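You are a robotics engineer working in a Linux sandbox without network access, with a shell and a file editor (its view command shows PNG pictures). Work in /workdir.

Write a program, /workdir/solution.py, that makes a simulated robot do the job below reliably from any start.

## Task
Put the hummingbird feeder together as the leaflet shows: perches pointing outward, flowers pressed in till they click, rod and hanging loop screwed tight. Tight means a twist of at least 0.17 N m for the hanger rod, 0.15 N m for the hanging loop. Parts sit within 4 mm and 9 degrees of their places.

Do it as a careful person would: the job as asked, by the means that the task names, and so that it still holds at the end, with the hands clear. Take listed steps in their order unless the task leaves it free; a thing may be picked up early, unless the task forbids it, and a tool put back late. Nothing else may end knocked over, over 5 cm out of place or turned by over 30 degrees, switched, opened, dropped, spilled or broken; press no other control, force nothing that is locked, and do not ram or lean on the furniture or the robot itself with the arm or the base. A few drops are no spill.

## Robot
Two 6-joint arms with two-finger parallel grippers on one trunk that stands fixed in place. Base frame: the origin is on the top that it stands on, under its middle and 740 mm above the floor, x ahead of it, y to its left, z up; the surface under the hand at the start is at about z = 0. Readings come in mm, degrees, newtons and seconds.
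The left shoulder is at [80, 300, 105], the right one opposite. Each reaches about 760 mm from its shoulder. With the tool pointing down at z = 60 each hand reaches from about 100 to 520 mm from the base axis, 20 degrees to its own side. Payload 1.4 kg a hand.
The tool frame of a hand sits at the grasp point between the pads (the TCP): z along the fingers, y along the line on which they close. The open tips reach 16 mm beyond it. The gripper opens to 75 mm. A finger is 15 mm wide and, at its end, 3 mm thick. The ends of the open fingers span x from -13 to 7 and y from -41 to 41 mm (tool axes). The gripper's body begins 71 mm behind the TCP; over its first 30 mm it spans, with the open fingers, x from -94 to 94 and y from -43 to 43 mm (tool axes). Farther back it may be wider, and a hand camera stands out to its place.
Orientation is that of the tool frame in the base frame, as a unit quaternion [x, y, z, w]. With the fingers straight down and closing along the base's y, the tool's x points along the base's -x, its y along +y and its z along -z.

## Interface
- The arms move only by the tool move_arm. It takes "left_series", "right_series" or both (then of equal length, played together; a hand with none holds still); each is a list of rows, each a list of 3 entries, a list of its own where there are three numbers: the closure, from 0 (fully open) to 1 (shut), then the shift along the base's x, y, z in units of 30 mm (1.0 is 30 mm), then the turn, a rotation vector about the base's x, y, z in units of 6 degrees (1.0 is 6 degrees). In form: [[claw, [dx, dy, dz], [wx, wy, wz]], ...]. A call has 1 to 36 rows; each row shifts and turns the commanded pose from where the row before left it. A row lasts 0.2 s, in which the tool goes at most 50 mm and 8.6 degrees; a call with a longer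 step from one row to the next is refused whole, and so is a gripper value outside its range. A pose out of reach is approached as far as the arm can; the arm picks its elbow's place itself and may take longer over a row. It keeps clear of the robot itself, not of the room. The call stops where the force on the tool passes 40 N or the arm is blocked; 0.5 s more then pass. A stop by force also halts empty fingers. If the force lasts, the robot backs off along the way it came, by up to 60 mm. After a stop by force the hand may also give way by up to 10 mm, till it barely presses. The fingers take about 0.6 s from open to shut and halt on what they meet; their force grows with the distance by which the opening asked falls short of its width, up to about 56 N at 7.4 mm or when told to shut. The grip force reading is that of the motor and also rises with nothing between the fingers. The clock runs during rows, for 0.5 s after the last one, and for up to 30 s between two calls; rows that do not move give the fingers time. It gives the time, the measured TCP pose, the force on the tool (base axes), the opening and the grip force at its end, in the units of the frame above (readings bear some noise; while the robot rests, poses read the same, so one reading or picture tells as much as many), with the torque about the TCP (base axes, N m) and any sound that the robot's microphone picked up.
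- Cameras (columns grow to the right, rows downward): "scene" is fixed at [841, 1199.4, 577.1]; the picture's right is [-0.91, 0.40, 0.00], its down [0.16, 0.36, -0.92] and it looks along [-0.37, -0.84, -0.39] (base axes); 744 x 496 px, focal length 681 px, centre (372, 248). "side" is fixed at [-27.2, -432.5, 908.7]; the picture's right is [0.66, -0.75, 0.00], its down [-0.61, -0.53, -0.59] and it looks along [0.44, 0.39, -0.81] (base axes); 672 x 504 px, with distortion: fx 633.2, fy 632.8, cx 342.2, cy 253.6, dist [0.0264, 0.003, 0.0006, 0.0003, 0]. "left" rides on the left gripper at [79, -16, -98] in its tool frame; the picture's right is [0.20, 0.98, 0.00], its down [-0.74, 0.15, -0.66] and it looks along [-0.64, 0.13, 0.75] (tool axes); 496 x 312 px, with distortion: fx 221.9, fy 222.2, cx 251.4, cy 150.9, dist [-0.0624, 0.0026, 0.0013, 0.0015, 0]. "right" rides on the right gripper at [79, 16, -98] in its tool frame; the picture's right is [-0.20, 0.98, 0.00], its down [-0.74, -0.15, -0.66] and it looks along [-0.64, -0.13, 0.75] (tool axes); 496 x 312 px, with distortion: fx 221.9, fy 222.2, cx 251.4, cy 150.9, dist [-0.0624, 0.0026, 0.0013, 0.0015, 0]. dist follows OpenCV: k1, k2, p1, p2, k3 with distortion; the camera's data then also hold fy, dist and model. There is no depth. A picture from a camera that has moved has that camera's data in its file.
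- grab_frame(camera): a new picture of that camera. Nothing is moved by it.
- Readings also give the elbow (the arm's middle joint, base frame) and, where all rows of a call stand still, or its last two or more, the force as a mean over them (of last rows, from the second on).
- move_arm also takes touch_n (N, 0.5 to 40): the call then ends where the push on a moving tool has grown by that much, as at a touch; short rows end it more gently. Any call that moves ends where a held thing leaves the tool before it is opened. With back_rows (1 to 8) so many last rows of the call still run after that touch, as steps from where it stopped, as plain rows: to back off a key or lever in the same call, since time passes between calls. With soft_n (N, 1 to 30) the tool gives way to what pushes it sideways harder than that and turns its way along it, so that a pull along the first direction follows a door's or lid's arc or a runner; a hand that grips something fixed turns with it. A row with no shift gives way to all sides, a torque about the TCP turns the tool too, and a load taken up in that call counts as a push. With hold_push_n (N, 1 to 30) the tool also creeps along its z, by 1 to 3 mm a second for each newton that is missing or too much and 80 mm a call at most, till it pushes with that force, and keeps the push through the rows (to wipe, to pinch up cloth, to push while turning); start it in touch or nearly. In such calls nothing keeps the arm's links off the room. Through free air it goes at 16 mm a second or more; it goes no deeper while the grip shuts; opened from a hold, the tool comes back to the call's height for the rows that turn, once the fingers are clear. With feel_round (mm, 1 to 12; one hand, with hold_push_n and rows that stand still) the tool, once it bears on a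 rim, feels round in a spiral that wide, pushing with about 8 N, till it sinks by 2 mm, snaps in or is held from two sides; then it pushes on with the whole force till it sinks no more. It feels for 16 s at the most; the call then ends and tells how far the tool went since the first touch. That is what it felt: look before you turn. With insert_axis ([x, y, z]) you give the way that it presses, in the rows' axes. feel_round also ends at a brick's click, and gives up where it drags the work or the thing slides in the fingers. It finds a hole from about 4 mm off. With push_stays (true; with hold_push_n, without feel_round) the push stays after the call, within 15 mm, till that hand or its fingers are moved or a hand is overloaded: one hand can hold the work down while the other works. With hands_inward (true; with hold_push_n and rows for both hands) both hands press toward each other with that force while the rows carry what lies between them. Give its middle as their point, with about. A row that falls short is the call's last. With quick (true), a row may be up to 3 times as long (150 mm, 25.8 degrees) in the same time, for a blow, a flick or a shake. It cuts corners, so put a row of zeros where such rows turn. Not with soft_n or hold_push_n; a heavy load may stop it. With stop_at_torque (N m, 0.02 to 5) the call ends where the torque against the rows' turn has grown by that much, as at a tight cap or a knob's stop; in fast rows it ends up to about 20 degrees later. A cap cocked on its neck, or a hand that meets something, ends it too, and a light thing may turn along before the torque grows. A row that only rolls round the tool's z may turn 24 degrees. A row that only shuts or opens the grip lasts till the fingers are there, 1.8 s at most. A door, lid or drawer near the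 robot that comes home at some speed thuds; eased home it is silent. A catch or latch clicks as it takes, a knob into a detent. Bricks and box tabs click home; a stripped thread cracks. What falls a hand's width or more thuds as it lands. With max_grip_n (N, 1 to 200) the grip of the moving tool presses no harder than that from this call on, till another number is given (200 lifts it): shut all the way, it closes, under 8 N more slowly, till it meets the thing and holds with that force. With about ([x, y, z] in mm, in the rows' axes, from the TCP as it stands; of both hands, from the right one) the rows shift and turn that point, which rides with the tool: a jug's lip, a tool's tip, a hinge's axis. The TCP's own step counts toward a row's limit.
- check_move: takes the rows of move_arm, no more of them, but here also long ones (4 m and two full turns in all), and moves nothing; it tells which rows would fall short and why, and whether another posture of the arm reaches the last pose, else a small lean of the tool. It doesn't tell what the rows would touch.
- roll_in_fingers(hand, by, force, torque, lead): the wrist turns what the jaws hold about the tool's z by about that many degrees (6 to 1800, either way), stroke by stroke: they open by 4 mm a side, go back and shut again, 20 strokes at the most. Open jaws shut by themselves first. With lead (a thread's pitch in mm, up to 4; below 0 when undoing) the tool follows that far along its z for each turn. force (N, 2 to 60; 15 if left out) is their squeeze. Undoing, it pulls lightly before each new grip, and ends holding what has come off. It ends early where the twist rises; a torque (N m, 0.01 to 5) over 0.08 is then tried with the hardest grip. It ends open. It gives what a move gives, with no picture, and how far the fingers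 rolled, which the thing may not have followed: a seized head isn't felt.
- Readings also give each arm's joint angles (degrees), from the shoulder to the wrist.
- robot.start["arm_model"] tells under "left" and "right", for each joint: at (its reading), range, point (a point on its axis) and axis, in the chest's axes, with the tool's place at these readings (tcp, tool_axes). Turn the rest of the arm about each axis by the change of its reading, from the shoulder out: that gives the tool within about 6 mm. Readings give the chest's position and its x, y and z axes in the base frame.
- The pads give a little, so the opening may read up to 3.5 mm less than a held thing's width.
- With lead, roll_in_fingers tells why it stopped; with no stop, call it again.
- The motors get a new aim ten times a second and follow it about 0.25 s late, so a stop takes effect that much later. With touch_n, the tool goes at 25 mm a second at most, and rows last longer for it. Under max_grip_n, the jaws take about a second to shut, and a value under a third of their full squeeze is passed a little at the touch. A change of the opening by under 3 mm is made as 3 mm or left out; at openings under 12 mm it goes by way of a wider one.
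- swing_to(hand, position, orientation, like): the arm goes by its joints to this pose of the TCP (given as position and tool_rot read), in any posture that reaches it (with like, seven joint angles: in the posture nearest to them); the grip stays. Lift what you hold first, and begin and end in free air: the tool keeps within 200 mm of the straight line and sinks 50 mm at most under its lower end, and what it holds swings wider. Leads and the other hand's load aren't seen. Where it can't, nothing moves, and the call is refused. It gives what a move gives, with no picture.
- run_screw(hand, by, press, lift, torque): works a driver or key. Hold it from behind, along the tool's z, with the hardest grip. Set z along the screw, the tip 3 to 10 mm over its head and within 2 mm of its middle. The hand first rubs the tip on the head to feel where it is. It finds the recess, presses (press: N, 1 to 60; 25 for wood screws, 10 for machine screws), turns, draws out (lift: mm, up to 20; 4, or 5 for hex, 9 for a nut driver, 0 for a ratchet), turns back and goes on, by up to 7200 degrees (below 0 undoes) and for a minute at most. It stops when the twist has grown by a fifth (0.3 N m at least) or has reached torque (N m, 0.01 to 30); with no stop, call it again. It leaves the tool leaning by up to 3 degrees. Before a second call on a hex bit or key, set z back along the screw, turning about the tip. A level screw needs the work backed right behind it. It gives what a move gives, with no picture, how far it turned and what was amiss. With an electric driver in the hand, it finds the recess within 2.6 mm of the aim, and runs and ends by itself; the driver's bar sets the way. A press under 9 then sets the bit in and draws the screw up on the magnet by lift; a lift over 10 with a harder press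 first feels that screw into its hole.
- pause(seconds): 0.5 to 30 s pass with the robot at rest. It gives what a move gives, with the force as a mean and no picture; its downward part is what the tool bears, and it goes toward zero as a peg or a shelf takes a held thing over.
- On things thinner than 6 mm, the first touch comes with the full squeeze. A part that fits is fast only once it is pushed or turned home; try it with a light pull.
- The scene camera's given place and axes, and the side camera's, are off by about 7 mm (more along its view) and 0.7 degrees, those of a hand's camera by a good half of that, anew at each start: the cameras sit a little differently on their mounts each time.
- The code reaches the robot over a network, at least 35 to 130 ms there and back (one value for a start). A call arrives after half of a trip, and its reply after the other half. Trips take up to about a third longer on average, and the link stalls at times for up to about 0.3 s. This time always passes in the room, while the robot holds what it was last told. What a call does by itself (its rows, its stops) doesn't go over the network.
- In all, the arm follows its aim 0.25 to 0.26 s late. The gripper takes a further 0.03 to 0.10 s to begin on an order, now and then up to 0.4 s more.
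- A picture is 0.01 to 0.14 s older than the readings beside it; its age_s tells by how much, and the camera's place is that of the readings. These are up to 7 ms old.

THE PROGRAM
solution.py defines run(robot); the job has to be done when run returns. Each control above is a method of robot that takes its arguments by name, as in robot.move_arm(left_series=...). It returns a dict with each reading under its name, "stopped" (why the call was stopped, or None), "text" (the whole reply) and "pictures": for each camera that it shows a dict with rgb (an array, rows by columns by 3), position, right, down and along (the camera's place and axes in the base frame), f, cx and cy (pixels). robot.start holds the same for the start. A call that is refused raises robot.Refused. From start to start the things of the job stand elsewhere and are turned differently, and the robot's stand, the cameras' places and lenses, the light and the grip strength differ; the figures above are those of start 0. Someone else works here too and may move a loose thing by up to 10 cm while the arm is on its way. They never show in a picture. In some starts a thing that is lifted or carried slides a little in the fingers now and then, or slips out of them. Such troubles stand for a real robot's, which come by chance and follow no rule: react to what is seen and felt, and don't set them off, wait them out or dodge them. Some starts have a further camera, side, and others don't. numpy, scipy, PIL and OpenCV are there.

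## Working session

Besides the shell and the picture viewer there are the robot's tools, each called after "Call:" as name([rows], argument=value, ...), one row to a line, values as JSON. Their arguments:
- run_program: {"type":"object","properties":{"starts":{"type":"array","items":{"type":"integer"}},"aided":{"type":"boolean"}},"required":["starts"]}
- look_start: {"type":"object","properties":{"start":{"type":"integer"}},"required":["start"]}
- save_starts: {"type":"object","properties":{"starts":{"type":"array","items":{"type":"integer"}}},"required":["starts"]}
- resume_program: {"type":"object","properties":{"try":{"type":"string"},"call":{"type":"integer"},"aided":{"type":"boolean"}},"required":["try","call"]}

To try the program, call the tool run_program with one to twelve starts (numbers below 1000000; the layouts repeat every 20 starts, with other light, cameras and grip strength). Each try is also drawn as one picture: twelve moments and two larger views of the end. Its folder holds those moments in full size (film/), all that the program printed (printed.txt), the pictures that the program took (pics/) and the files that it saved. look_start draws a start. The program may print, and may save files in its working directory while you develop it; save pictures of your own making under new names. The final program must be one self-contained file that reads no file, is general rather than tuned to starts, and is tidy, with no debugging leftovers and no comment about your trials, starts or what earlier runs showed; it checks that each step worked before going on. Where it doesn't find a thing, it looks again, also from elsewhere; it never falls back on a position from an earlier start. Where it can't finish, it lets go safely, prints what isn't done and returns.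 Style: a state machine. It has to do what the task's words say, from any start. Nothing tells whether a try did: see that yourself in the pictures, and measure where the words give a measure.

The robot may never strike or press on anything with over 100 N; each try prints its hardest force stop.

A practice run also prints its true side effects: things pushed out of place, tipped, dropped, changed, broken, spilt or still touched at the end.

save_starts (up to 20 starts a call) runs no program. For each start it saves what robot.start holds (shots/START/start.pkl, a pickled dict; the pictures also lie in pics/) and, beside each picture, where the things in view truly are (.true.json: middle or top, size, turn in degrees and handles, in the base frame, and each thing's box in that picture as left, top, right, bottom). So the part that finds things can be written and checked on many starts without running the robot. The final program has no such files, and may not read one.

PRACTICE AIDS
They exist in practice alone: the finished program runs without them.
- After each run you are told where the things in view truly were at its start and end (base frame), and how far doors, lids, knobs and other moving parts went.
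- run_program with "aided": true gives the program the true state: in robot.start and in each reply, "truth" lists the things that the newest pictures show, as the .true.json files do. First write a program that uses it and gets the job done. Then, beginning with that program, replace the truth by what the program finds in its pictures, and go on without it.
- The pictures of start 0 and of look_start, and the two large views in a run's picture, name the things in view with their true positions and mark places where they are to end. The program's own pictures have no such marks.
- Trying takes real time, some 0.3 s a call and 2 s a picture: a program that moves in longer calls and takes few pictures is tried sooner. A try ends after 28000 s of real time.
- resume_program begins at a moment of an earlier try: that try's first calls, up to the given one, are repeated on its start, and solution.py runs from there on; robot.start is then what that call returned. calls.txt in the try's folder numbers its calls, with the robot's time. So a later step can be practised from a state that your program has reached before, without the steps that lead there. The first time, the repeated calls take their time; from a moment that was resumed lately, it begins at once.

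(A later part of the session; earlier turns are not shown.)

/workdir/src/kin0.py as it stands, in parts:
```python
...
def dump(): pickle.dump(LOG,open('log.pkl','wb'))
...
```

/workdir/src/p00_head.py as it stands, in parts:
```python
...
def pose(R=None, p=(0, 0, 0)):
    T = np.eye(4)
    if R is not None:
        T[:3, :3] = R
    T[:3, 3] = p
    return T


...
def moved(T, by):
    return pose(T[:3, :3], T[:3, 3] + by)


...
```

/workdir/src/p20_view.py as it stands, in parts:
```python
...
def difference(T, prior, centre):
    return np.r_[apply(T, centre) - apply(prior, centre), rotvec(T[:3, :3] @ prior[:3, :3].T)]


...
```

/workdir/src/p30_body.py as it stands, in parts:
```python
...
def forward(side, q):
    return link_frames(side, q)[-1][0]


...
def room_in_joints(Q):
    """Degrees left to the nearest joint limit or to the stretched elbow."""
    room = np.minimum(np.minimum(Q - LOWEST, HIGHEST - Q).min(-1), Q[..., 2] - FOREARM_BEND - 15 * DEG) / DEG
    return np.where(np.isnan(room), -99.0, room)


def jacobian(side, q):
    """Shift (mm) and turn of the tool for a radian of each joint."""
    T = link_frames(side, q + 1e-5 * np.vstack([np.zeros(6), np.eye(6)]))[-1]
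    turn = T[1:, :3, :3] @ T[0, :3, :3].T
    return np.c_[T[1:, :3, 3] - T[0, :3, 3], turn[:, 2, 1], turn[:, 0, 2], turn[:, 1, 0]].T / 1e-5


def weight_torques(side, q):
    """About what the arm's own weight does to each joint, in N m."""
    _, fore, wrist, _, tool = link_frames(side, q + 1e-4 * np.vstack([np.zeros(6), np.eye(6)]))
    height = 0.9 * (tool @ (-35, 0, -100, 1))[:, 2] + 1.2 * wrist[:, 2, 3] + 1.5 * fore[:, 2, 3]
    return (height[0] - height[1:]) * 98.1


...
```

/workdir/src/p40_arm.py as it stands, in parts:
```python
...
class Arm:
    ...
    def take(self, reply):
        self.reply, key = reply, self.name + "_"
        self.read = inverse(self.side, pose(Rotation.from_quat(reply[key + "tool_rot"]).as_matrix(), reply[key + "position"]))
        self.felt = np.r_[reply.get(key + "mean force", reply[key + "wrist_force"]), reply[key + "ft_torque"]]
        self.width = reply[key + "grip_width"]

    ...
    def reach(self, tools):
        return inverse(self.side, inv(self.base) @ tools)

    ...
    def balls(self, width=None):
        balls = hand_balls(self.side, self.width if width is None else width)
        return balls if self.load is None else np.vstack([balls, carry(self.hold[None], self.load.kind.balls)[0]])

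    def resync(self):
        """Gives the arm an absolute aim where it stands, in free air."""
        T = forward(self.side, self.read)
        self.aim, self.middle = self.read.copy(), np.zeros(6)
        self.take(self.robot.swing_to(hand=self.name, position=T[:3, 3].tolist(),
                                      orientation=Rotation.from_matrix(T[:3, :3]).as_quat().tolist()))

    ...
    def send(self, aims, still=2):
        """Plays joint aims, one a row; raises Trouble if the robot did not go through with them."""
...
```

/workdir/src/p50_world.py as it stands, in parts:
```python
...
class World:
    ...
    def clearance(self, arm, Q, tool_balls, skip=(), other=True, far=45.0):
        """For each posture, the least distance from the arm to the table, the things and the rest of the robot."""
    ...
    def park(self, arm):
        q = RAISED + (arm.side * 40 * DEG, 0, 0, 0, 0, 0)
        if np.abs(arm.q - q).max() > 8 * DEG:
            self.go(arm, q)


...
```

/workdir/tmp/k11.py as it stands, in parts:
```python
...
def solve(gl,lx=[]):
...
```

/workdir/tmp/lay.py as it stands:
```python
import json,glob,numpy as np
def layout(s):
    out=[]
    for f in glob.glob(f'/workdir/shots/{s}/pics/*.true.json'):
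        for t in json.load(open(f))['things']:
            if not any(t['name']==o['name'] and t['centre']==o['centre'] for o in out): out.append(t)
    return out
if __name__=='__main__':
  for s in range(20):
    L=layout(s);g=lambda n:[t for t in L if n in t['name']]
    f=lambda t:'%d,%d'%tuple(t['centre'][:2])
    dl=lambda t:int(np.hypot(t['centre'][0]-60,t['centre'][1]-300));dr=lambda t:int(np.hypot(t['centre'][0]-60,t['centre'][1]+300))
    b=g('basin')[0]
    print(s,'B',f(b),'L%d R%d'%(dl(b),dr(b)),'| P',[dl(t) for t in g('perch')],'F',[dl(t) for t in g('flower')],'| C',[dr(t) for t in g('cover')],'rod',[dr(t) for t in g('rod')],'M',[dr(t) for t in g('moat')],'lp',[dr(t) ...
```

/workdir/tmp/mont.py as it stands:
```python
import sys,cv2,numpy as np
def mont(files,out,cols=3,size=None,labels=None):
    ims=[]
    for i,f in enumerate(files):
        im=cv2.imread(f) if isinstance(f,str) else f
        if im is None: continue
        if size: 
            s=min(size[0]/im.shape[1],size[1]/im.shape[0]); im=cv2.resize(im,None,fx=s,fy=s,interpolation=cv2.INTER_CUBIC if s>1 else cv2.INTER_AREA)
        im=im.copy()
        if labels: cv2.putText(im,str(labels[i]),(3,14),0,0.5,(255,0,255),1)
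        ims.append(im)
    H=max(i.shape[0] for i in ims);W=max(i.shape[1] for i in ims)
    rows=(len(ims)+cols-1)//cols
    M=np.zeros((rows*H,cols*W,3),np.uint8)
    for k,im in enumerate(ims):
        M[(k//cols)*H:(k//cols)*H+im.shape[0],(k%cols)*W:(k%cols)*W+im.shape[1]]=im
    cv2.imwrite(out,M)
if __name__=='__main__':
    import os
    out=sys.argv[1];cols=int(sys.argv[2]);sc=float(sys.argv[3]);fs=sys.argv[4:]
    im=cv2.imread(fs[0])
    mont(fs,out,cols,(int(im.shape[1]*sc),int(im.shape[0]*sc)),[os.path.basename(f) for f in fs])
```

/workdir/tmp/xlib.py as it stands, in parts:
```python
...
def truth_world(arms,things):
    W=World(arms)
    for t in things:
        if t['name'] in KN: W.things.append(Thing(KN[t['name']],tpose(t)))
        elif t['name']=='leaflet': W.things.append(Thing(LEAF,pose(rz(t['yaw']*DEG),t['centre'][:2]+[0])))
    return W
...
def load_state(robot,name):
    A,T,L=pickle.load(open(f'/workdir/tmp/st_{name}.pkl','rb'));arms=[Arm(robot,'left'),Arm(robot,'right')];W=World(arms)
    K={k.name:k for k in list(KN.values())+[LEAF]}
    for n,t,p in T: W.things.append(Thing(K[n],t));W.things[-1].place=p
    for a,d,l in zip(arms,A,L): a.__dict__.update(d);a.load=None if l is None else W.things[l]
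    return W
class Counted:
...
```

Call:
resume_program(try="012_start6", call=54, aided=true)

```text
start 6: the program ran to its end; ended at 249 s after 63 calls; force stops 0; side effects: none; picture: runs/014_start6/film.png
truly, at the start (base frame, mm): feeder basin middle [300.0, -100.0, 34.0], turned -179.0 degrees; feeder cover middle [298.0, -327.0, 10.0], turned 166.0 degrees; bird perch middle [161.0, 143.0, 6.0], turned -176.0 degrees; bird perch middle [290.0, 375.0, 6.0], turned 138.0 degrees; bird perch middle [488.0, 157.0, 6.0], turned 40.0 degrees; bird perch middle [286.0, 261.0, 6.0], turned 100.0 degrees; ant moat middle [502.0, -250.0, 10.0], turned 60.0 degrees; feeding flower middle [485.0, 4.0, 11.0], turned 46.0 degrees; feeding flower middle [401.0, 48.0, 11.0], turned -66.0 degrees; feeding flower middle [497.0, 304.0, 11.0], turned -63.0 degrees; feeding flower middle [310.0, 87.0, 11.0], turned -53.0 degrees; hanger rod middle [470.0, -310.0, 66.0], turned -90.0 degrees; hanging loop middle [546.0, -397.0, 8.0], turned -120.0 degrees; leaflet middle [658.0, 2.0, 133.0], turned -89.0 degrees
truly, at the end (base frame, mm): feeder basin middle [351.0, -47.0, 34.0], turned -179.0 degrees; feeder cover middle [298.0, -327.0, 10.0], turned 166.0 degrees; bird perch middle [161.0, 143.0, 6.0], turned -176.0 degrees; bird perch middle [290.0, 375.0, 6.0], turned 138.0 degrees; bird perch middle [488.0, 157.0, 6.0], turned 40.0 degrees; bird perch middle [230.0, 22.0, 21.0], turned 157.0 degrees; ant moat middle [502.0, -250.0, 10.0], turned 60.0 degrees; feeding flower middle [485.0, 4.0, 11.0], turned 46.0 degrees; feeding flower middle [401.0, 48.0, 11.0], turned -66.0 degrees; feeding flower middle [497.0, 304.0, 11.0],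 turned -63.0 degrees; feeding flower middle [310.0, 87.0, 11.0], turned -53.0 degrees; hanger rod middle [470.0, -310.0, 66.0], turned -90.0 degrees; hanging loop middle [546.0, -397.0, 8.0], turned -120.0 degrees; leaflet middle [658.0, 2.0, 133.0], turned -89.0 degrees
h rel [-0.02 -2.83 26.41] [ 0.05 -0.26 -0.59] F [0. 0. 0.] ([301.0, 0.0, 50.0], 90.0, 0)
0 rel [ 3.23  1.16 17.14] [ 0.   -0.34  0.71] F [ 2.6 -2.8  3.5] ([298.0, 4.0, 42.0], 91.0, 0)
1 rel [-4.9  -4.74 18.23] [-0.01  0.24 -0.62] F [0.2 0.2 0.5] ([303.0, -5.0, 42.0], 90.0, 1)
2 rel [ 6.1   2.6  17.25] [-0.2  -0.29  1.08] F [ 2.4 -2.5  2.9] ([295.0, 6.0, 42.0], 92.0, 1)
3 rel [-3.67 -1.82 17.28] [ 1.34 -0.02 -0.51] F [0.8 0.1 1.5] ([302.0, -4.0, 41.0], 91.0, 1)
4 rel [ 2.67  1.04 17.33] [ 0.27 -0.21  0.35] F [ 2.5 -2.8  2.6] ([298.0, 3.0, 42.0], 92.0, 1)
5 rel [-2.59 -3.28 17.43] [-1.3   0.31  0.49] F [ 0.5 -0.6  3.8] ([302.0, -2.0, 41.0], 91.0, 2)
6 rel [ 1.82  2.82 16.84] [-0.67  0.47  0.29] F [ 2.3 -2.3  2.6] ([295.0, 2.0, 41.0], 91.0, 0)
7 rel [-3.05  0.85 17.05] [ 0.33  0.07 -0.37] F [ 0.6 -0.1  2.1] ([298.0, -3.0, 41.0], 90.0, 1)
8 rel [ 3.5   2.67 17.14] [-0.17 -0.65  0.24] F [ 2.2 -3.   2. ] ([296.0, 3.0, 42.0], 91.0, 0)
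9 rel [-1.42 -1.95 17.61] [ 0.96  0.43 -0.75] F [-0.2 -0.2  3.6] ([302.0, -1.0, 41.0], 91.0, 1)
z8 rel [-1.24 -2.1  17.93] [-0.11  1.01  0.23] F [ 1.6 -2.7  5.2] ([301.0, -1.0, 41.0], 92.0, 2)
z3 rel [-1.07 -2.14 17.78] [0.03 0.71 0.17] F [ 0.9 -2.1  8.8] ([301.0, -1.0, 41.0], 92.0, 2)
z0 rel [-1.04 -2.53 17.86] [-0.79  0.94  0.31] F [ 0.8 -2.1 11.3] ([302.0, -1.0, 41.0], 91.0, 3)
z-3 rel [-1.07 -2.62 17.69] [-1.02  0.78  0.23] F [ 0.4 -1.8 12.4] ([302.0, -1.0, 41.0], 91.0, 3)
z-6 rel [-1.28 -2.79 17.61] [-1.2   1.17  0.29] F [ 0.  -1.9 13.1] ([302.0, -1.0, 41.0], 91.0, 3)
([230.0, 22.0, 21.0], 157.0, 90) []
[-0.44 -2.7  -0.45] ([230.0, 22.0, 21.0], 157.0, 90)
calls 45
post p [-0.04  0.46 -1.26] r [ 0.17 -0.16  0.32] F [0.8 0.4 2.3] M [-0.08  0.18 -0.09] w 13.9 
3 p [-0.3  -0.88 -1.64] r [0.16 0.31 0.07] F [ 0.8 -0.4 -3.9] M [-0.17  0.06 -0.03] w 13.9  [([300.0, -100.0, 34.0], -179.0, 0)]
[([300.0, -100.0, 34.0], -179.0, 0)]
6 p [-1.18 -0.51 -1.81] r [0.11 0.37 0.23] F [ 0.1 -0.8 -7.9] M [-0.04  0.04  0.05] w 13.9  [([300.0, -100.0, 34.0], -179.0, 0)]
[([300.0, -100.0, 34.0], -179.0, 0)]
10 p [-3.68 -2.67 -1.34] r [-0.32  1.14  0.16] F [ -1.2  -2.  -11.3] M [-0.02 -0.09  0.07] w 13.9  [([298.0, -102.0, 34.0], -179.0, 1)]
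[([298.0, -102.0, 34.0], -179.0, 1)]
15 p [-4.16 -2.29  3.48] r [-0.57  1.38  0.21] F [ -1.3  -2.1 -11. ] M [-0.01 -0.09  0.03] w 13.9  [([298.0, -101.0, 39.0], -179.0, 1)]
[([298.0, -101.0, 39.0], -179.0, 1)]
p [53.17 54.5  -0.3 ] r [-1.38  1.76 -0.09] F [-0.3  2.   0.4] M [-0.07 -0.33  0.  ] w 13.9
```

```bash
cd /workdir
cat tmp/plot.py; python3 - <<'EOF'
import pickle,numpy as np
np.set_printoptions(precision=2,suppress=True,linewidth=200)
L=pickle.load(open('/workdir/runs/011_start6/l.pkl','rb'))
A=np.degrees([l[1] for l in L]);R=np.degrees([l[2] for l in L]);J=np.array([l[3] for l in L]);V=np.degrees([l[4] for l in L])
for l,a,r,j,v in zip(L,A,R,J,V): print(l[0].ljust(5),a-A.mean(0),r-R.mean(0),j-J.mean(0))
EOF
```

```text
import numpy as np,cv2
COL=[(200,0,0),(0,0,220),(0,150,0),(0,140,255),(160,0,160),(120,120,0)]
def plot(series,title='',size=(460,340),dots=True):
    W,H=size;im=np.full((H,W,3),255,np.uint8)
    X=np.concatenate([np.asarray(s[0],float) for s in series]);Y=np.concatenate([np.asarray(s[1],float) for s in series])
    x0,x1,y0,y1=X.min(),X.max()+1e-9,Y.min(),Y.max()+1e-9
    f=lambda x,y:(int(45+(x-x0)/(x1-x0)*(W-55)),int(H-22-(y-y0)/(y1-y0)*(H-45)))
    for t in np.linspace(0,1,5):
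        x,y=x0+t*(x1-x0),y0+t*(y1-y0)
        cv2.line(im,f(x,y0),f(x,y1),(225,)*3);cv2.line(im,f(x0,y),f(x1,y),(225,)*3)
        cv2.putText(im,'%.3g'%x,(f(x,y0)[0]-20,H-6),0,.38,(0,0,0));cv2.putText(im,'%.3g'%y,(1,f(x0,y)[1]+4),0,.38,(0,0,0))
    for k,(x,y) in enumerate(series):
        P=[f(a,b) for a,b in zip(x,y)];cv2.polylines(im,[np.array(P)],False,COL[k%6],1,cv2.LINE_AA)
        if dots:
            for p in P: cv2.circle(im,p,2,COL[k%6],-1)
    cv2.putText(im,title,(50,14),0,.5,(0,0,0));return im
fast  [ 0.02 -0.05  0.07  0.05 -0.04  0.01] [ 0.05 -0.23  0.33 -0.25 -0.2  -0.02] [ 0.05 -0.23  0.    0.25 -0.19  0.14 -0.02]
fast  [ 0.16  0.08 -0.09 -0.11 -0.05 -0.03] [ 0.03 -0.05 -0.17  0.18 -0.15 -0.14] [-0.05 -0.03  0.   -0.15  0.21  0.04 -0.22]
fast  [-0.27 -0.06 -0.16 -0.05 -0.04 -0.07] [-0.23  0.03 -0.26  0.15 -0.01 -0.24] [-0.25  0.07  0.   -0.35  0.21  0.04 -0.22]
fast  [ 0.06  0.09 -0.03  0.2  -0.05  0.01] [-0.21 -0.19  0.33 -0.08 -0.08 -0.27] [-0.15 -0.23  0.    0.35 -0.09  0.14 -0.32]
fast  [ 0.11 -0.03 -0.1  -0.07 -0.03 -0.01] [ 0.07 -0.38  0.11 -0.21  0.03  0.02] [ 0.05 -0.33  0.    0.05 -0.09 -0.06 -0.02]
fast  [-0.12 -0.06 -0.03  0.1   0.05  0.01] [ 0.16  0.1   0.09 -0.15 -0.06  0.36] [ 0.15  0.07  0.    0.05 -0.09  0.04  0.38]
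fast  [-0.07 -0.05  0.08  0.22 -0.12  0.15] [ 0.   -0.07 -0.01  0.41 -0.14 -0.02] [-0.05 -0.03  0.   -0.05  0.41  0.04  0.08]
fast  [ 0.17  0.06  0.02 -0.    0.2   0.2 ] [ 0.04 -0.03 -0.04  0.06  0.09  0.03] [ 0.05 -0.13  0.    0.05  0.01 -0.06 -0.02]
mid   [ 0.22  0.12  0.03 -0.11  0.03  0.05] [ 0.21  0.14 -0.11  0.18  0.15  0.07] [ 0.15  0.17  0.   -0.15  0.21 -0.16  0.08]
mid   [-0.15  0.01  0.04  0.12 -0.11 -0.11] [-0.13  0.16 -0.36  0.59  0.03 -0.24] [-0.05  0.07  0.   -0.25  0.51  0.04 -0.22]
mid   [-0.05 -0.18  0.2  -0.02  0.07 -0.06] [ 0.01  0.17 -0.26  0.16 -0.13  0.1 ] [ 0.05  0.07  0.   -0.15  0.11  0.14  0.18]
mid   [ 0.2   0.12  0.07 -0.23  0.03  0.05] [ 0.17  0.09  0.14 -0.23  0.07  0.17] [ 0.15  0.17  0.   -0.05 -0.09 -0.06  0.18]
mid   [ 0.13 -0.11  0.21 -0.12 -0.05  0.08] [-0.07  0.09 -0.09  0.09  0.17 -0.32] [-0.05  0.07  0.   -0.05  0.11 -0.06 -0.32]
mid   [ 0.01  0.2   0.01 -0.04 -0.02 -0.16] [ 0.13 -0.05  0.04  0.09 -0.13 -0.04] [ 0.15 -0.03  0.    0.05  0.11  0.14 -0.12]
mid   [-0.15  0.04  0.06  0.19 -0.06  0.17] [-0.14 -0.02 -0.04  0.24 -0.08  0.17] [-0.15  0.07  0.   -0.05  0.21  0.04  0.18]
mid   [-0.03  0.15 -0.06 -0.05  0.06  0.09] [ 0.01  0.47 -0.41 -0.07  0.08  0.22] [ 0.05  0.47  0.   -0.45 -0.09 -0.06  0.18]
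slow  [ 0.03 -0.11 -0.17 -0.13  0.09  0.09] [ 0.07 -0.41 -0.02 -0.16  0.01 -0.09] [ 0.05 -0.43  0.    0.05 -0.19 -0.06 -0.02]
slow  [-0.01 -0.17  0.09 -0.12 -0.06  0.04] [ 0.08 -0.15  0.13 -0.12 -0.21  0.05] [ 0.05 -0.13  0.    0.15 -0.09  0.14  0.08]
slow  [-0.26  0.01 -0.08  0.05  0.02 -0.01] [ 0.01  0.01 -0.21  0.06 -0.22  0.19] [ 0.05  0.07  0.   -0.25  0.01  0.24  0.28]
slow  [ 0.09 -0.13  0.16  0.12  0.13  0.11] [0.03 0.08 0.04 0.24 0.1  0.03] [ 0.05  0.07  0.    0.05  0.21 -0.06  0.08]
slow  [ 0.1   0.06 -0.   -0.13  0.01 -0.12] [ 0.05  0.12 -0.1  -0.07  0.22 -0.2 ] [ 0.05  0.07  0.   -0.05 -0.09 -0.16 -0.12]
slow  [-0.16 -0.01 -0.08 -0.09 -0.1  -0.  ] [-0.11 -0.01 -0.03 -0.14 -0.09  0.09] [-0.15  0.07  0.   -0.05 -0.19  0.04  0.08]
slow  [ 0.05  0.12 -0.01  0.16  0.2   0.11] [0.12 0.1  0.11 0.04 0.02 0.47] [ 0.15  0.07  0.    0.15  0.01 -0.06  0.38]
slow  [-0.28  0.11  0.03  0.09  0.07  0.01] [-0.35  0.16  0.07 -0.03  0.23 -0.23] [-0.35  0.27  0.    0.05  0.01 -0.16 -0.22]
long  [ 0.04 -0.08 -0.24  0.02 -0.07  0.1 ] [-0.09  0.12 -0.4   0.04  0.03 -0.13] [-0.05  0.07  0.   -0.35  0.01  0.04 -0.12]
long  [-0.03 -0.03 -0.11 -0.02  0.03 -0.21] [ 0.12 -0.32  0.21 -0.12 -0.    0.07] [ 0.05 -0.33  0.    0.25 -0.19 -0.06  0.08]
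long  [ 0.04 -0.05 -0.15 -0.25  0.09 -0.07] [ 0.13  0.08 -0.22 -0.17  0.21  0.1 ] [ 0.05  0.07  0.   -0.15 -0.29 -0.26  0.08]
long  [-0.06 -0.06  0.21  0.03  0.04 -0.21] [ 0.01 -0.03  0.33 -0.05  0.08 -0.1 ] [ 0.05 -0.03  0.    0.35 -0.09 -0.06 -0.12]
long  [0.2  0.07 0.12 0.04 0.14 0.01] [-0.11  0.1   0.23 -0.05  0.33  0.02] [-0.05  0.17  0.    0.15  0.01 -0.26  0.08]
long  [ 0.08 -0.05 -0.19  0.16 -0.21 -0.06] [ 0.07 -0.02  0.09 -0.22 -0.21  0.  ] [ 0.05 -0.13  0.    0.15 -0.29  0.14 -0.02]
long  [-0.02 -0.16  0.06  0.01 -0.03  0.03] [-0.01 -0.35  0.38 -0.25  0.01  0.09] [ 0.05 -0.33  0.    0.35 -0.19  0.04  0.08]
long  [-0.05  0.13  0.03 -0.02 -0.21 -0.19] [-0.13  0.26  0.11 -0.16 -0.16 -0.19] [-0.05  0.17  0.    0.15 -0.19  0.24 -0.22]
```

```bash
cd /workdir; python3 - <<'EOF'
import sys;sys.path.insert(0,'tmp')
from dev import *
L=pickle.load(open('/workdir/runs/011_start6/l.pkl','rb'))
D=np.degrees([l[2]-l[1] for l in L]);print(D.mean(0),D.std(0));print(np.corrcoef(D.T))
C=np.array([difference(forward(-1,l[2]),forward(-1,l[1]),np.zeros(3))*[1,1,1,57.3,57.3,57.3] for l in L]);print(C.std(0));print(np.corrcoef(C.T))
V=np.array([difference(l[5],l[6],np.zeros(3))*[1,1,1,57.3,57.3,57.3] for l in L]);print('vis-read',V.std(0))
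CV=C+V;print('vis-aim',CV.std(0))
J=jacobian(-1,L[0][2]);print('expected if independent',np.sqrt(((J*np.radians(D.std(0)))**2).sum(1))*[1,1,1,57.3,57.3,57.3])
A=np.degrees([l[1] for l in L]);R=np.degrees([l[2] for l in L])
print('slope',[round(np.polyfit(A[:,i],R[:,i],1)[0],2) for i in range(6)])
for i in range(6): print(np.sort(R[:,i]-R[:,i].mean()))
EOF
```

```text
[-0.24 -0.76 -0.47  0.52  0.46 -0.55] [0.13 0.18 0.2  0.19 0.12 0.18]
[[ 1.    0.02 -0.03 -0.02 -0.52  0.67]
 [ 0.02  1.   -0.73  0.32  0.22  0.01]
 [-0.03 -0.73  1.   -0.8  -0.14  0.19]
 [-0.02  0.32 -0.8   1.    0.18 -0.29]
 [-0.52  0.22 -0.14  0.18  1.   -0.43]
 [ 0.67  0.01  0.19 -0.29 -0.43  1.  ]]
[0.55 0.6  0.63 0.09 0.14 0.13]
[[ 1.   -0.02 -0.07 -0.05 -0.08 -0.02]
 [-0.02  1.   -0.17 -0.02  0.14 -0.08]
 [-0.07 -0.17  1.   -0.13 -0.08  0.36]
 [-0.05 -0.02 -0.13  1.   -0.07 -0.13]
 [-0.08  0.14 -0.08 -0.07  1.    0.15]
 [-0.02 -0.08  0.36 -0.13  0.15  1.  ]]
vis-read [0.16 0.15 0.19 0.06 0.08 0.06]
vis-aim [0.55 0.59 0.69 0.09 0.14 0.14]
expected if independent [1.07 0.96 1.17 0.23 0.27 0.22]
slope [np.float64(0.49), np.float64(0.73), np.float64(0.6), np.float64(0.59), np.float64(0.82), np.float64(0.52)]
[-0.35 -0.23 -0.21 -0.14 -0.13 -0.13 -0.11 -0.11 -0.09 -0.07 -0.01  0.    0.01  0.01  0.01  0.01  0.03  0.03  0.04  0.05  0.05  0.07  0.07  0.07  0.08  0.12  0.12  0.13  0.13  0.16  0.17  0.21]
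[-0.41 -0.38 -0.35 -0.32 -0.23 -0.19 -0.15 -0.07 -0.05 -0.05 -0.03 -0.03 -0.02 -0.02 -0.01  0.01  0.03  0.08  0.08  0.09  0.09  0.1   0.1   0.1   0.12  0.12  0.14  0.16  0.16  0.17  0.26  0.47]
[-0.41 -0.4  -0.36 -0.26 -0.26 -0.22 -0.21 -0.17 -0.11 -0.1  -0.09 -0.04 -0.04 -0.03 -0.02 -0.01  0.04  0.04  0.07  0.09  0.09  0.11  0.11  0.11  0.13  0.14  0.21  0.23  0.33  0.33  0.33  0.38]
[-0.25 -0.25 -0.23 -0.22 -0.21 -0.17 -0.16 -0.16 -0.15 -0.14 -0.12 -0.12 -0.08 -0.07 -0.07 -0.05 -0.05 -0.03  0.04  0.04  0.06  0.06  0.09  0.09  0.15  0.16  0.18  0.18  0.24  0.24  0.41  0.59]
[-0.22 -0.21 -0.21 -0.2  -0.16 -0.15 -0.14 -0.13 -0.13 -0.09 -0.08 -0.08 -0.06 -0.01 -0.    0.01  0.01  0.02  0.03  0.03  0.03  0.07  0.08  0.08  0.09  0.1   0.15  0.17  0.21  0.22  0.23  0.33]
[-0.32 -0.27 -0.24 -0.24 -0.23 -0.2  -0.19 -0.14 -0.13 -0.1  -0.09 -0.04 -0.02 -0.02  0.    0.02  0.02  0.03  0.03  0.05  0.07  0.07  0.09  0.09  0.1   0.1   0.17  0.17  0.19  0.22  0.36  0.47]
```

```bash
cd /workdir; cat > solution.py <<'EOF'
import sys;sys.path.insert(0,'/workdir/tmp')
from xlib import *
def run(robot):
    robot=Counted(robot)
    W=load_state(robot,'cal6');L,R=W.arms;LOG=[]
    def look(tag): LOG.append((tag,R.aim.copy(),R.read.copy(),R.felt.copy(),robot.last['clock']))
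    T=pose(rz(.6)@ry(-10*DEG)@DOWNWARD,[400,-230,100]);W.go(R,T)
    q=R.reach(T);down=R.reach(moved(T,[0,0,-10]))-q;print(down/DEG)
    sg=np.where(np.abs(down)>1e-5,np.sign(down),1)
    end=q-(R.q-R.read)+sg*FRICTION;b=end-sg*2.6*DEG*np.array([.45,1,1,1,1,1])
    def call(aims,still,**k):
        rows=R.rows(aims)+[[0,[0,0,0],[0,0,0]]]*still;R.take(robot.move_arm(right_series=rows,**k));R.aim=aims[-1].copy()
    way=np.vstack([b,b,np.linspace(b,end,4)[1:]])
    for k in range(14): call(way,0);look('s0')
    for k in range(14): call(way,8);look('s8')
    for k in range(10):
        call(way,2);look('s2')
        for j in range(3): call(end[None],1);look('again%d'%j)
    for k in range(12):
        call(way[:1],1);F=forward(-1,end);R.take(robot.swing_to(hand='right',position=F[:3,3].tolist(),orientation=Rotation.from_matrix(F[:3,:3]).as_quat().tolist()));R.aim=end.copy();look('swing')
    for k in range(12):
        call(way[:1],1);call(way[2:],0,touch_n=30);look('touch')
    call(way,0)
    for k in range(24): call((end+sg*(k+1)*.1*DEG)[None],0);look('ramp')
    pickle.dump(LOG,open('l.pkl','wb'))
EOF
```

```text
(no output)
```

Call:
resume_program(try="011_start6", call=41, aided=true)

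```text
start 6: the program ran to its end; ended at 334 s after 142 calls; force stops 0; side effects: none; picture: runs/015_start6/film.png
truly, at the start (base frame, mm): feeder basin middle [300.0, -100.0, 34.0], turned -179.0 degrees; feeder cover middle [298.0, -327.0, 10.0], turned 166.0 degrees; bird perch middle [161.0, 143.0, 6.0], turned -176.0 degrees; bird perch middle [290.0, 375.0, 6.0], turned 138.0 degrees; bird perch middle [488.0, 157.0, 6.0], turned 40.0 degrees; bird perch middle [286.0, 261.0, 6.0], turned 100.0 degrees; ant moat middle [502.0, -250.0, 10.0], turned 60.0 degrees; feeding flower middle [485.0, 4.0, 11.0], turned 46.0 degrees; feeding flower middle [401.0, 48.0, 11.0], turned -66.0 degrees; feeding flower middle [497.0, 304.0, 11.0], turned -63.0 degrees; feeding flower middle [310.0, 87.0, 11.0], turned -53.0 degrees; hanger rod middle [470.0, -310.0, 66.0], turned -90.0 degrees; hanging loop middle [546.0, -397.0, 8.0], turned -120.0 degrees; leaflet middle [658.0, 2.0, 133.0], turned -89.0 degrees
truly, at the end (base frame, mm): feeder basin middle [300.0, -100.0, 34.0], turned -179.0 degrees; feeder cover middle [298.0, -327.0, 10.0], turned 166.0 degrees; bird perch middle [161.0, 143.0, 6.0], turned -176.0 degrees; bird perch middle [290.0, 375.0, 6.0], turned 138.0 degrees; bird perch middle [488.0, 157.0, 6.0], turned 40.0 degrees; bird perch middle [286.0, 261.0, 6.0], turned 100.0 degrees; ant moat middle [502.0, -250.0, 10.0], turned 60.0 degrees; feeding flower middle [485.0, 4.0, 11.0], turned 46.0 degrees; feeding flower middle [401.0, 48.0, 11.0], turned -66.0 degrees; feeding flower middle [497.0, 304.0, 11.0], turned -63.0 degrees; feeding flower middle [310.0, 87.0, 11.0], turned -53.0 degrees; hanger rod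 middle [470.0, -310.0, 66.0], turned -90.0 degrees; hanging loop middle [546.0, -397.0, 8.0], turned -120.0 degrees; leaflet middle [658.0, 2.0, 133.0], turned -89.0 degrees
[ 0.01  0.14  2.09 -2.23 -0.    0.01]
```

```bash
cd /workdir; python3 - <<'EOF'
import sys;sys.path.insert(0,'tmp')
from dev import *
L=pickle.load(open(sorted(glob.glob('/workdir/runs/*_start6/l.pkl'))[-1],'rb'))
for tag in dict.fromkeys(l[0] for l in L):
    M=[l for l in L if l[0]==tag]
    D=np.degrees([l[1]-l[2] for l in M]);C=np.array([difference(forward(-1,l[2]),forward(-1,l[1]),np.zeros(3))*[1,1,1,57.3,57.3,57.3] for l in M])
    print(tag.ljust(7),'lag',D.mean(0),'sd',C.std(0),'F',np.mean([l[3] for l in M],0)[:3],np.std([l[3] for l in M],0)[:3])
M=[l for l in L if l[0] in('s2','again0','again1','again2')]
for l in M[:16]: print(l[0].ljust(7),np.degrees(l[1]-l[2]))
M=[l for l in L if l[0]=='ramp']
for l in M: print(np.degrees(l[2]-M[0][2]),np.degrees(l[1]-l[2]))
EOF
```

```text
s0      lag [ 0.33  1.01  0.6  -0.73 -0.7   0.66] sd [0.73 0.59 0.82 0.12 0.16 0.09] F [ 0.12 -0.45  0.97] [0.45 0.49 0.4 ]
s8      lag [ 0.22  0.99  0.55 -0.58 -0.45  0.27] sd [0.51 0.53 0.8  0.1  0.16 0.1 ] F [-0.23 -0.47  1.05] [0.29 0.12 0.18]
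s2      lag [ 0.31  0.92  0.63 -0.58 -0.46  0.29] sd [0.48 0.5  0.94 0.18 0.17 0.11] F [-0.11 -0.41  1.01] [0.3  0.17 0.2 ]
again0  lag [ 0.3   0.88  0.63 -0.59 -0.46  0.25] sd [0.56 0.49 0.97 0.19 0.19 0.13] F [-0.38 -0.4   0.88] [0.51 0.12 0.34]
again1  lag [ 0.28  0.88  0.6  -0.57 -0.46  0.26] sd [0.54 0.51 0.97 0.19 0.19 0.13] F [-0.4  -0.48  0.85] [0.45 0.18 0.3 ]
again2  lag [ 0.27  0.86  0.62 -0.59 -0.45  0.24] sd [0.52 0.49 0.94 0.18 0.2  0.12] F [-0.49 -0.4   0.91] [0.42 0.16 0.33]
swing   lag [ 0.38  0.95  0.85 -0.98 -0.81  0.91] sd [0.71 0.23 0.75 0.08 0.1  0.12] F [ 0.12 -0.18  0.92] [0.47 0.48 0.37]
touch   lag [ 0.33  1.12  0.55 -0.66 -0.64  0.75] sd [0.58 0.61 0.4  0.1  0.12 0.15] F [ 0.31 -0.47  1.07] [0.83 0.37 0.44]
ramp    lag [ 0.28  1.15  0.41 -0.37 -0.54  0.41] sd [0.74 0.3  0.84 0.13 0.16 0.1 ] F [-0.38 -0.36  1.13] [0.65 0.49 0.45]
s2      [ 0.28  0.91  0.21 -0.3  -0.24  0.33]
again0  [ 0.31  0.89  0.18 -0.26 -0.23  0.21]
again1  [ 0.29  0.91  0.14 -0.23 -0.23  0.19]
again2  [ 0.29  0.91  0.14 -0.23 -0.23  0.19]
s2      [ 0.28  0.92  0.36 -0.5  -0.58  0.29]
again0  [ 0.32  0.83  0.49 -0.65 -0.69  0.33]
again1  [ 0.32  0.83  0.47 -0.63 -0.69  0.33]
again2  [ 0.26  0.73  0.57 -0.74 -0.56  0.29]
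s2      [ 0.35  0.69  0.94 -0.83 -0.46  0.12]
again0  [ 0.34  0.71  0.89 -0.8  -0.46  0.11]
again1  [ 0.33  0.7   0.87 -0.78 -0.45  0.1 ]
again2  [ 0.32  0.72  0.82 -0.75 -0.45  0.1 ]
s2      [ 0.43  0.85  0.64 -0.69 -0.47  0.2 ]
again0  [ 0.3   0.85  0.61 -0.66 -0.45  0.07]
again1  [ 0.29  0.85  0.59 -0.64 -0.45  0.06]
again2  [ 0.28  0.87  0.54 -0.61 -0.45  0.06]
[0. 0. 0. 0. 0. 0.] [ 0.2   1.18  0.04 -0.32 -0.44  0.45]
[ 0.11  0.08 -0.06  0.08 -0.04  0.22] [ 0.18  1.2   0.2  -0.5  -0.5   0.33]
[ 0.02  0.05  0.04 -0.2   0.11  0.14] [ 0.37  1.33  0.2  -0.31 -0.75  0.51]
[ 0.27  0.16 -0.04 -0.17 -0.39  0.35] [ 0.23  1.32  0.38 -0.45 -0.35  0.4 ]
[ 0.4   0.28  0.02 -0.25 -0.54  0.57] [ 0.2   1.3   0.42 -0.47 -0.3   0.28]
[ 0.49  0.3   0.18 -0.43 -0.56  0.67] [ 0.2   1.38  0.37 -0.39 -0.38  0.28]
[ 0.59  0.39  0.26 -0.61 -0.57  0.77] [ 0.2   1.39  0.38 -0.31 -0.47  0.28]
[ 0.53  0.86  0.33 -0.67 -0.49  0.74] [ 0.37  1.02  0.41 -0.35 -0.65  0.41]
[ 0.61  0.86  0.34 -0.69 -0.5   0.81] [ 0.39  1.12  0.5  -0.42 -0.74  0.44]
[ 0.7   0.96  0.29 -0.62 -0.52  0.9 ] [ 0.4   1.12  0.66 -0.6  -0.82  0.45]
[ 1.05  1.27  0.29 -0.62 -0.92  0.97] [ 0.14  0.91  0.75 -0.69 -0.52  0.49]
[ 1.04  1.15  0.79 -1.   -0.93  1.09] [ 0.26  1.13  0.35 -0.41 -0.61  0.46]
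[ 1.02  1.27  0.79 -1.12 -0.93  1.08] [ 0.38  1.11  0.45 -0.4  -0.71  0.57]
[ 1.2   1.39  0.89 -1.27 -1.31  1.34] [ 0.29  1.09  0.45 -0.35 -0.43  0.41]
[ 1.35  1.52  0.84 -1.23 -1.34  1.49] [ 0.25  1.06  0.6  -0.48 -0.5   0.36]
[ 1.38  1.54  1.23 -1.53 -1.35  1.51] [ 0.32  1.14  0.31 -0.29 -0.59  0.44]
[ 1.52  1.6   1.29 -1.66 -1.48  1.64] [ 0.28  1.18  0.35 -0.26 -0.56  0.41]
[ 1.75  1.83  1.32 -1.7  -1.76  2.  ] [ 0.15  1.05  0.42 -0.31 -0.38  0.15]
[ 1.73  1.8   1.41 -1.87 -1.76  2.08] [ 0.27  1.18  0.43 -0.24 -0.48  0.17]
[ 1.86  2.09  1.31 -1.73 -1.9   1.99] [ 0.23  0.99  0.63 -0.49 -0.44  0.36]
[ 1.9   2.02  1.5  -1.85 -2.01  2.02] [ 0.3   1.16  0.54 -0.46 -0.43  0.43]
[ 1.99  2.05  1.66 -2.16 -2.01  1.97] [ 0.3   1.23  0.48 -0.25 -0.53  0.58]
[ 2.03  2.02  2.07 -2.54 -2.02  2.  ] [ 0.37  1.36  0.17  0.03 -0.62  0.65]
[ 2.04  2.74  1.95 -2.46 -2.06  2.16] [ 0.46  0.74  0.39 -0.16 -0.68  0.59]
```

```bash
cd /workdir
cat > solution.py <<'EOF'
import sys;sys.path.insert(0,'/workdir/tmp')
from xlib import *
def run(robot):
    robot=Counted(robot)
    arms=[Arm(robot,'left'),Arm(robot,'right')];W=truth_world(arms,robot.start['truth']);LOG=[]
    rng=np.random.default_rng(1)
    for a in arms: a.resync()
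    for a in arms: W.park(a)
    for a in arms:
        n=0
        while n<9:
            r,h=rng.uniform(120,480),a.side*rng.uniform(-50,35)*DEG
            T=pose(rz(h)@ry(-rng.uniform(0,45)*DEG)@rx(rng.normal(0,.3))@rz(rng.uniform(-1.7,1.7))@DOWNWARD,[60+r*np.cos(h),300*a.side+r*np.sin(h),rng.uniform(90,200)])
            q=a.reach(T)
            if room_in_joints(q)<8 or W.clearance(a,q[None],a.balls())[0]<44: continue
            n+=1;W.go(a,q);mid=a.aim.copy();s=rng.choice([-1,1],6)
            for k in range(4):
                s=-s if k%2 else rng.choice([-1,1],6)
                b=mid-s*1.6*DEG*np.array([.6,1,1,1,1,1]);e=mid+s*1.0*DEG*np.array([.6,1,1,1,1,1])
                a.send(np.vstack([b,b,np.linspace(b,e,4)[1:]]),2);LOG.append((a.side,s,a.aim.copy(),a.read.copy(),a.felt.copy()))
        W.park(a)
    pickle.dump(LOG,open('l.pkl','wb'))
EOF
```

```text
(no output)
```

Call:
run_program(starts=[0,6,35], aided=true)

```text
start 0: the program ran to its end; ended at 230 s after 96 calls; force stops 0; side effects: none; picture: runs/016_start0/film.png
truly, at the start (base frame, mm): feeder basin middle [428.0, 37.0, 34.0], turned -9.0 degrees; feeder cover middle [224.0, -247.0, 10.0], turned -66.0 degrees; bird perch middle [593.0, 464.0, 6.0], turned 56.0 degrees; bird perch middle [498.0, 214.0, 6.0], turned 81.0 degrees; bird perch middle [168.0, 180.0, 6.0], turned 112.0 degrees; bird perch middle [178.0, 259.0, 6.0], turned 154.0 degrees; ant moat middle [504.0, -377.0, 16.0], turned 89.0 degrees; feeding flower middle [265.0, 126.0, 11.0], turned -150.0 degrees; feeding flower middle [234.0, 53.0, 11.0], turned -84.0 degrees; feeding flower middle [502.0, 318.0, 11.0], turned -155.0 degrees; feeding flower middle [275.0, 313.0, 11.0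], turned -56.0 degrees; hanger rod middle [470.0, -210.0, 66.0], turned -90.0 degrees; hanging loop middle [510.0, -124.0, 8.0], turned 135.0 degrees; leaflet middle [672.0, 12.0, 133.0], turned -92.0 degrees
truly, at the end (base frame, mm): feeder basin middle [428.0, 37.0, 34.0], turned -9.0 degrees; feeder cover middle [224.0, -247.0, 10.0], turned -66.0 degrees; bird perch middle [593.0, 464.0, 6.0], turned 56.0 degrees; bird perch middle [498.0, 214.0, 6.0], turned 81.0 degrees; bird perch middle [168.0, 180.0, 6.0], turned 112.0 degrees; bird perch middle [178.0, 259.0, 6.0], turned 154.0 degrees; ant moat middle [504.0, -377.0, 16.0], turned 89.0 degrees; feeding flower middle [265.0, 126.0, 11.0], turned -150.0 degrees; feeding flower middle [234.0, 53.0, 11.0], turned -84.0 degrees; feeding flower middle [502.0, 318.0, 11.0], turned -155.0 degrees; feeding flower middle [275.0, 313.0, 11.0], turned -56.0 degrees; hanger rod middle [470.0, -210.0, 66.0], turned -90.0 degrees; hanging loop middle [510.0, -124.0, 8.0], turned 135.0 degrees

start 6: the program ran to its end; ended at 244 s after 97 calls; force stops 0; side effects: none; picture: runs/016_start6/film.png
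truly, at the start (base frame, mm): feeder basin middle [300.0, -100.0, 34.0], turned -179.0 degrees; feeder cover middle [298.0, -327.0, 10.0], turned 166.0 degrees; bird perch middle [161.0, 143.0, 6.0], turned -176.0 degrees; bird perch middle [290.0, 375.0, 6.0], turned 138.0 degrees; bird perch middle [488.0, 157.0, 6.0], turned 40.0 degrees; bird perch middle [286.0, 261.0, 6.0], turned 100.0 degrees; ant moat middle [502.0, -250.0, 10.0], turned 60.0 degrees; feeding flower middle [485.0, 4.0, 11.0], turned 46.0 degrees; feeding flower middle [401.0, 48.0, 11.0], turned -66.0 degrees; feeding flower middle [497.0, 304.0, 11.0], turned -63.0 degrees; feeding flower middle [310.0, 87.0, 11.0], turned -53.0 degrees; hanger rod middle [470.0, -310.0, 66.0], turned -90.0 degrees; hanging loop middle [546.0, -397.0, 8.0], turned -120.0 degrees; leaflet middle [658.0, 2.0, 133.0], turned -89.0 degrees
truly, at the end (base frame, mm): feeder basin middle [300.0, -100.0, 34.0], turned -179.0 degrees; feeder cover middle [298.0, -327.0, 10.0], turned 166.0 degrees; bird perch middle [161.0, 143.0, 6.0], turned -176.0 degrees; bird perch middle [290.0, 375.0, 6.0], turned 138.0 degrees; bird perch middle [488.0, 157.0, 6.0], turned 40.0 degrees; ant moat middle [502.0, -250.0, 10.0], turned 60.0 degrees; feeding flower middle [485.0, 4.0, 11.0], turned 46.0 degrees; feeding flower middle [401.0, 48.0, 11.0], turned -66.0 degrees; feeding flower middle [497.0, 304.0, 11.0], turned -63.0 degrees; feeding flower middle [310.0, 87.0, 11.0], turned -53.0 degrees; hanger rod middle [470.0, -310.0, 66.0], turned -90.0 degrees; hanging loop middle [546.0, -397.0, 8.0], turned -120.0 degrees

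start 35: the program ran to its end; ended at 234 s after 97 calls; force stops 0; side effects: none; picture: runs/016_start35/film.png
truly, at the start (base frame, mm): feeder basin middle [369.0, -38.0, 34.0], turned -84.0 degrees; feeder cover middle [220.0, -280.0, 10.0], turned -99.0 degrees; bird perch middle [475.0, 265.0, 6.0], turned 86.0 degrees; bird perch middle [289.0, 104.0, 6.0], turned -6.0 degrees; bird perch middle [129.0, 188.0, 6.0], turned -42.0 degrees; bird perch middle [203.0, 347.0, 6.0], turned 71.0 degrees; ant moat middle [209.0, -116.0, 10.0], turned -155.0 degrees; feeding flower middle [255.0, 404.0, 11.0], turned 63.0 degrees; feeding flower middle [204.0, 169.0, 11.0], turned 7.0 degrees; feeding flower middle [189.0, -36.0, 11.0], turned -101.0 degrees; feeding flower middle [383.0, 101.0, 11.0], turned 88.0 degrees; hanger rod middle [420.0, -260.0, 66.0], turned -90.0 degrees; hanging loop middle [472.0, -438.0, 8.0], turned 128.0 degrees; leaflet middle [590.0, -29.0, 133.0], turned -91.0 degrees
truly, at the end (base frame, mm): feeder basin middle [369.0, -38.0, 34.0], turned -84.0 degrees; feeder cover middle [220.0, -280.0, 10.0], turned -99.0 degrees; bird perch middle [475.0, 265.0, 6.0], turned 86.0 degrees; bird perch middle [289.0, 104.0, 6.0], turned -6.0 degrees; bird perch middle [129.0, 188.0, 6.0], turned -42.0 degrees; bird perch middle [203.0, 347.0, 6.0], turned 71.0 degrees; ant moat middle [209.0, -116.0, 10.0], turned -155.0 degrees; feeding flower middle [255.0, 404.0, 11.0], turned 63.0 degrees; feeding flower middle [204.0, 169.0, 11.0], turned 7.0 degrees; feeding flower middle [189.0, -36.0, 11.0], turned -101.0 degrees; feeding flower middle [383.0, 101.0, 11.0], turned 88.0 degrees; hanger rod middle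 [420.0, -260.0, 66.0], turned -90.0 degrees; hanging loop middle [472.0, -438.0, 8.0], turned 128.0 degrees
```

```bash
cd /workdir; cat > tmp/f1.py <<'EOF'
import sys;sys.path.insert(0,'tmp')
from dev import *
for f in sorted(glob.glob('/workdir/runs/016_*/l.pkl')):
  L=pickle.load(open(f,'rb'))
  for side in (1,-1):
    M=[l for l in L if l[0]==side]
    S=np.array([l[1] for l in M]);lag=np.degrees([l[2]-l[3] for l in M]);tau=np.array([weight_torques(side,l[3]) for l in M])
    print(f[-20:],side)
    for i in range(6):
        A=np.c_[S[:,i],S[:,i]*np.abs(tau[:,i]),tau[:,i],np.ones(len(M))]
        x=np.linalg.solve(A.T@A+np.diag([1e-3,.03,.03,.5]),A.T@lag[:,i]);print('  ',i,np.round(x,3),'res %.2f'%(A@x-lag[:,i]).std(),'tau %.1f..%.1f'%(tau[:,i].min(),tau[:,i].max()))
    F=np.array([l[4] for l in M]);print('   F',F.mean(0),F.std(0))
EOF
python3 tmp/f1.py
```

```text
uns/016_start0/l.pkl 1
   0 [ 0.35  0.    0.   -0.1 ] res 0.20 tau 0.0..0.0
   1 [ 0.3   0.09 -0.03  0.15] res 0.17 tau 1.2..9.4
   2 [ 0.08  0.15 -0.11  0.16] res 0.19 tau 5.1..5.8
   3 [ 0.45  0.63  0.37 -0.05] res 0.16 tau -0.0..0.7
   4 [ 0.61  0.87 -0.13  0.07] res 0.18 tau -0.2..0.3
   5 [ 0.5  -0.69 -0.59 -0.11] res 0.23 tau -0.0..0.0
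   F [-0.01 -0.02 -0.21  0.    0.    0.  ] [1.58 0.91 1.53 0.04 0.05 0.03]
uns/016_start0/l.pkl -1
   0 [0.27 0.   0.   0.07] res 0.14 tau 0.0..0.0
   1 [ 0.25  0.12 -0.01  0.01] res 0.18 tau 0.4..8.3
   2 [ 0.68  0.02 -0.07  0.17] res 0.24 tau 4.8..6.0
   3 [ 0.5   0.45 -0.17  0.05] res 0.20 tau -0.3..0.9
   4 [ 0.65  0.47 -0.32 -0.08] res 0.15 tau -0.1..0.4
   5 [ 0.5   0.4  -0.25  0.05] res 0.17 tau -0.0..0.1
   F [ 0.04  0.03 -0.28  0.    0.    0.  ] [1.57 1.01 1.21 0.04 0.03 0.03]
ns/016_start35/l.pkl 1
   0 [ 0.32  0.    0.   -0.12] res 0.17 tau 0.0..0.0
   1 [ 0.33  0.08 -0.05  0.13] res 0.17 tau 1.1..9.4
   2 [-0.09  0.17 -0.04  0.02] res 0.26 tau 5.2..5.8
   3 [ 0.52  0.58  0.41 -0.11] res 0.20 tau -0.0..0.7
   4 [ 0.66  0.63 -0.53  0.05] res 0.16 tau -0.2..0.3
   5 [ 0.49  0.47  0.55 -0.13] res 0.18 tau -0.0..0.0
   F [ 0.04  0.06 -0.19 -0.   -0.    0.  ] [1.49 0.88 1.44 0.04 0.04 0.03]
ns/016_start35/l.pkl -1
   0 [ 0.33  0.    0.   -0.02] res 0.19 tau 0.0..0.0
   1 [ 0.48  0.08 -0.01 -0.11] res 0.17 tau 0.5..8.1
   2 [-0.31  0.23 -0.02  0.04] res 0.23 tau 4.7..6.0
   3 [ 0.51  0.36 -0.06 -0.03] res 0.15 tau -0.3..0.9
   4 [ 0.74  0.53 -0.47  0.  ] res 0.17 tau -0.2..0.3
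   5 [ 0.6  -0.21 -0.31  0.07] res 0.18 tau -0.0..0.0
   F [ 0.05  0.   -0.21 -0.01  0.   -0.01] [1.58 0.96 1.34 0.05 0.04 0.02]
uns/016_start6/l.pkl 1
   0 [0.3 0.  0.  0. ] res 0.18 tau 0.0..0.0
   1 [ 0.3   0.09 -0.03 -0.04] res 0.14 tau 1.1..9.4
   2 [ 0.14  0.13  0.03 -0.2 ] res 0.20 tau 5.2..5.8
   3 [ 0.55  0.61 -0.16 -0.04] res 0.18 tau -0.0..0.7
   4 [ 0.59  0.51  0.1  -0.02] res 0.18 tau -0.2..0.3
   5 [ 0.51  0.43 -1.92  0.06] res 0.18 tau -0.0..0.0
   F [ 0.04  0.01 -0.18  0.    0.   -0.  ] [1.58 0.92 1.54 0.04 0.04 0.03]
uns/016_start6/l.pkl -1
   0 [0.26 0.   0.   0.01] res 0.12 tau 0.0..0.0
   1 [ 0.33  0.09  0.   -0.27] res 0.18 tau 0.4..8.1
   2 [-0.5   0.24 -0.01  0.05] res 0.23 tau 4.7..6.0
   3 [ 0.56  0.41 -0.08 -0.05] res 0.18 tau -0.3..0.9
   4 [ 0.5   0.86 -0.4  -0.01] res 0.12 tau -0.2..0.3
   5 [ 0.62  0.44  1.06 -0.03] res 0.13 tau -0.0..0.0
   F [-0.01  0.03 -0.2  -0.    0.01 -0.  ] [1.52 0.78 1.28 0.04 0.03 0.04]
```

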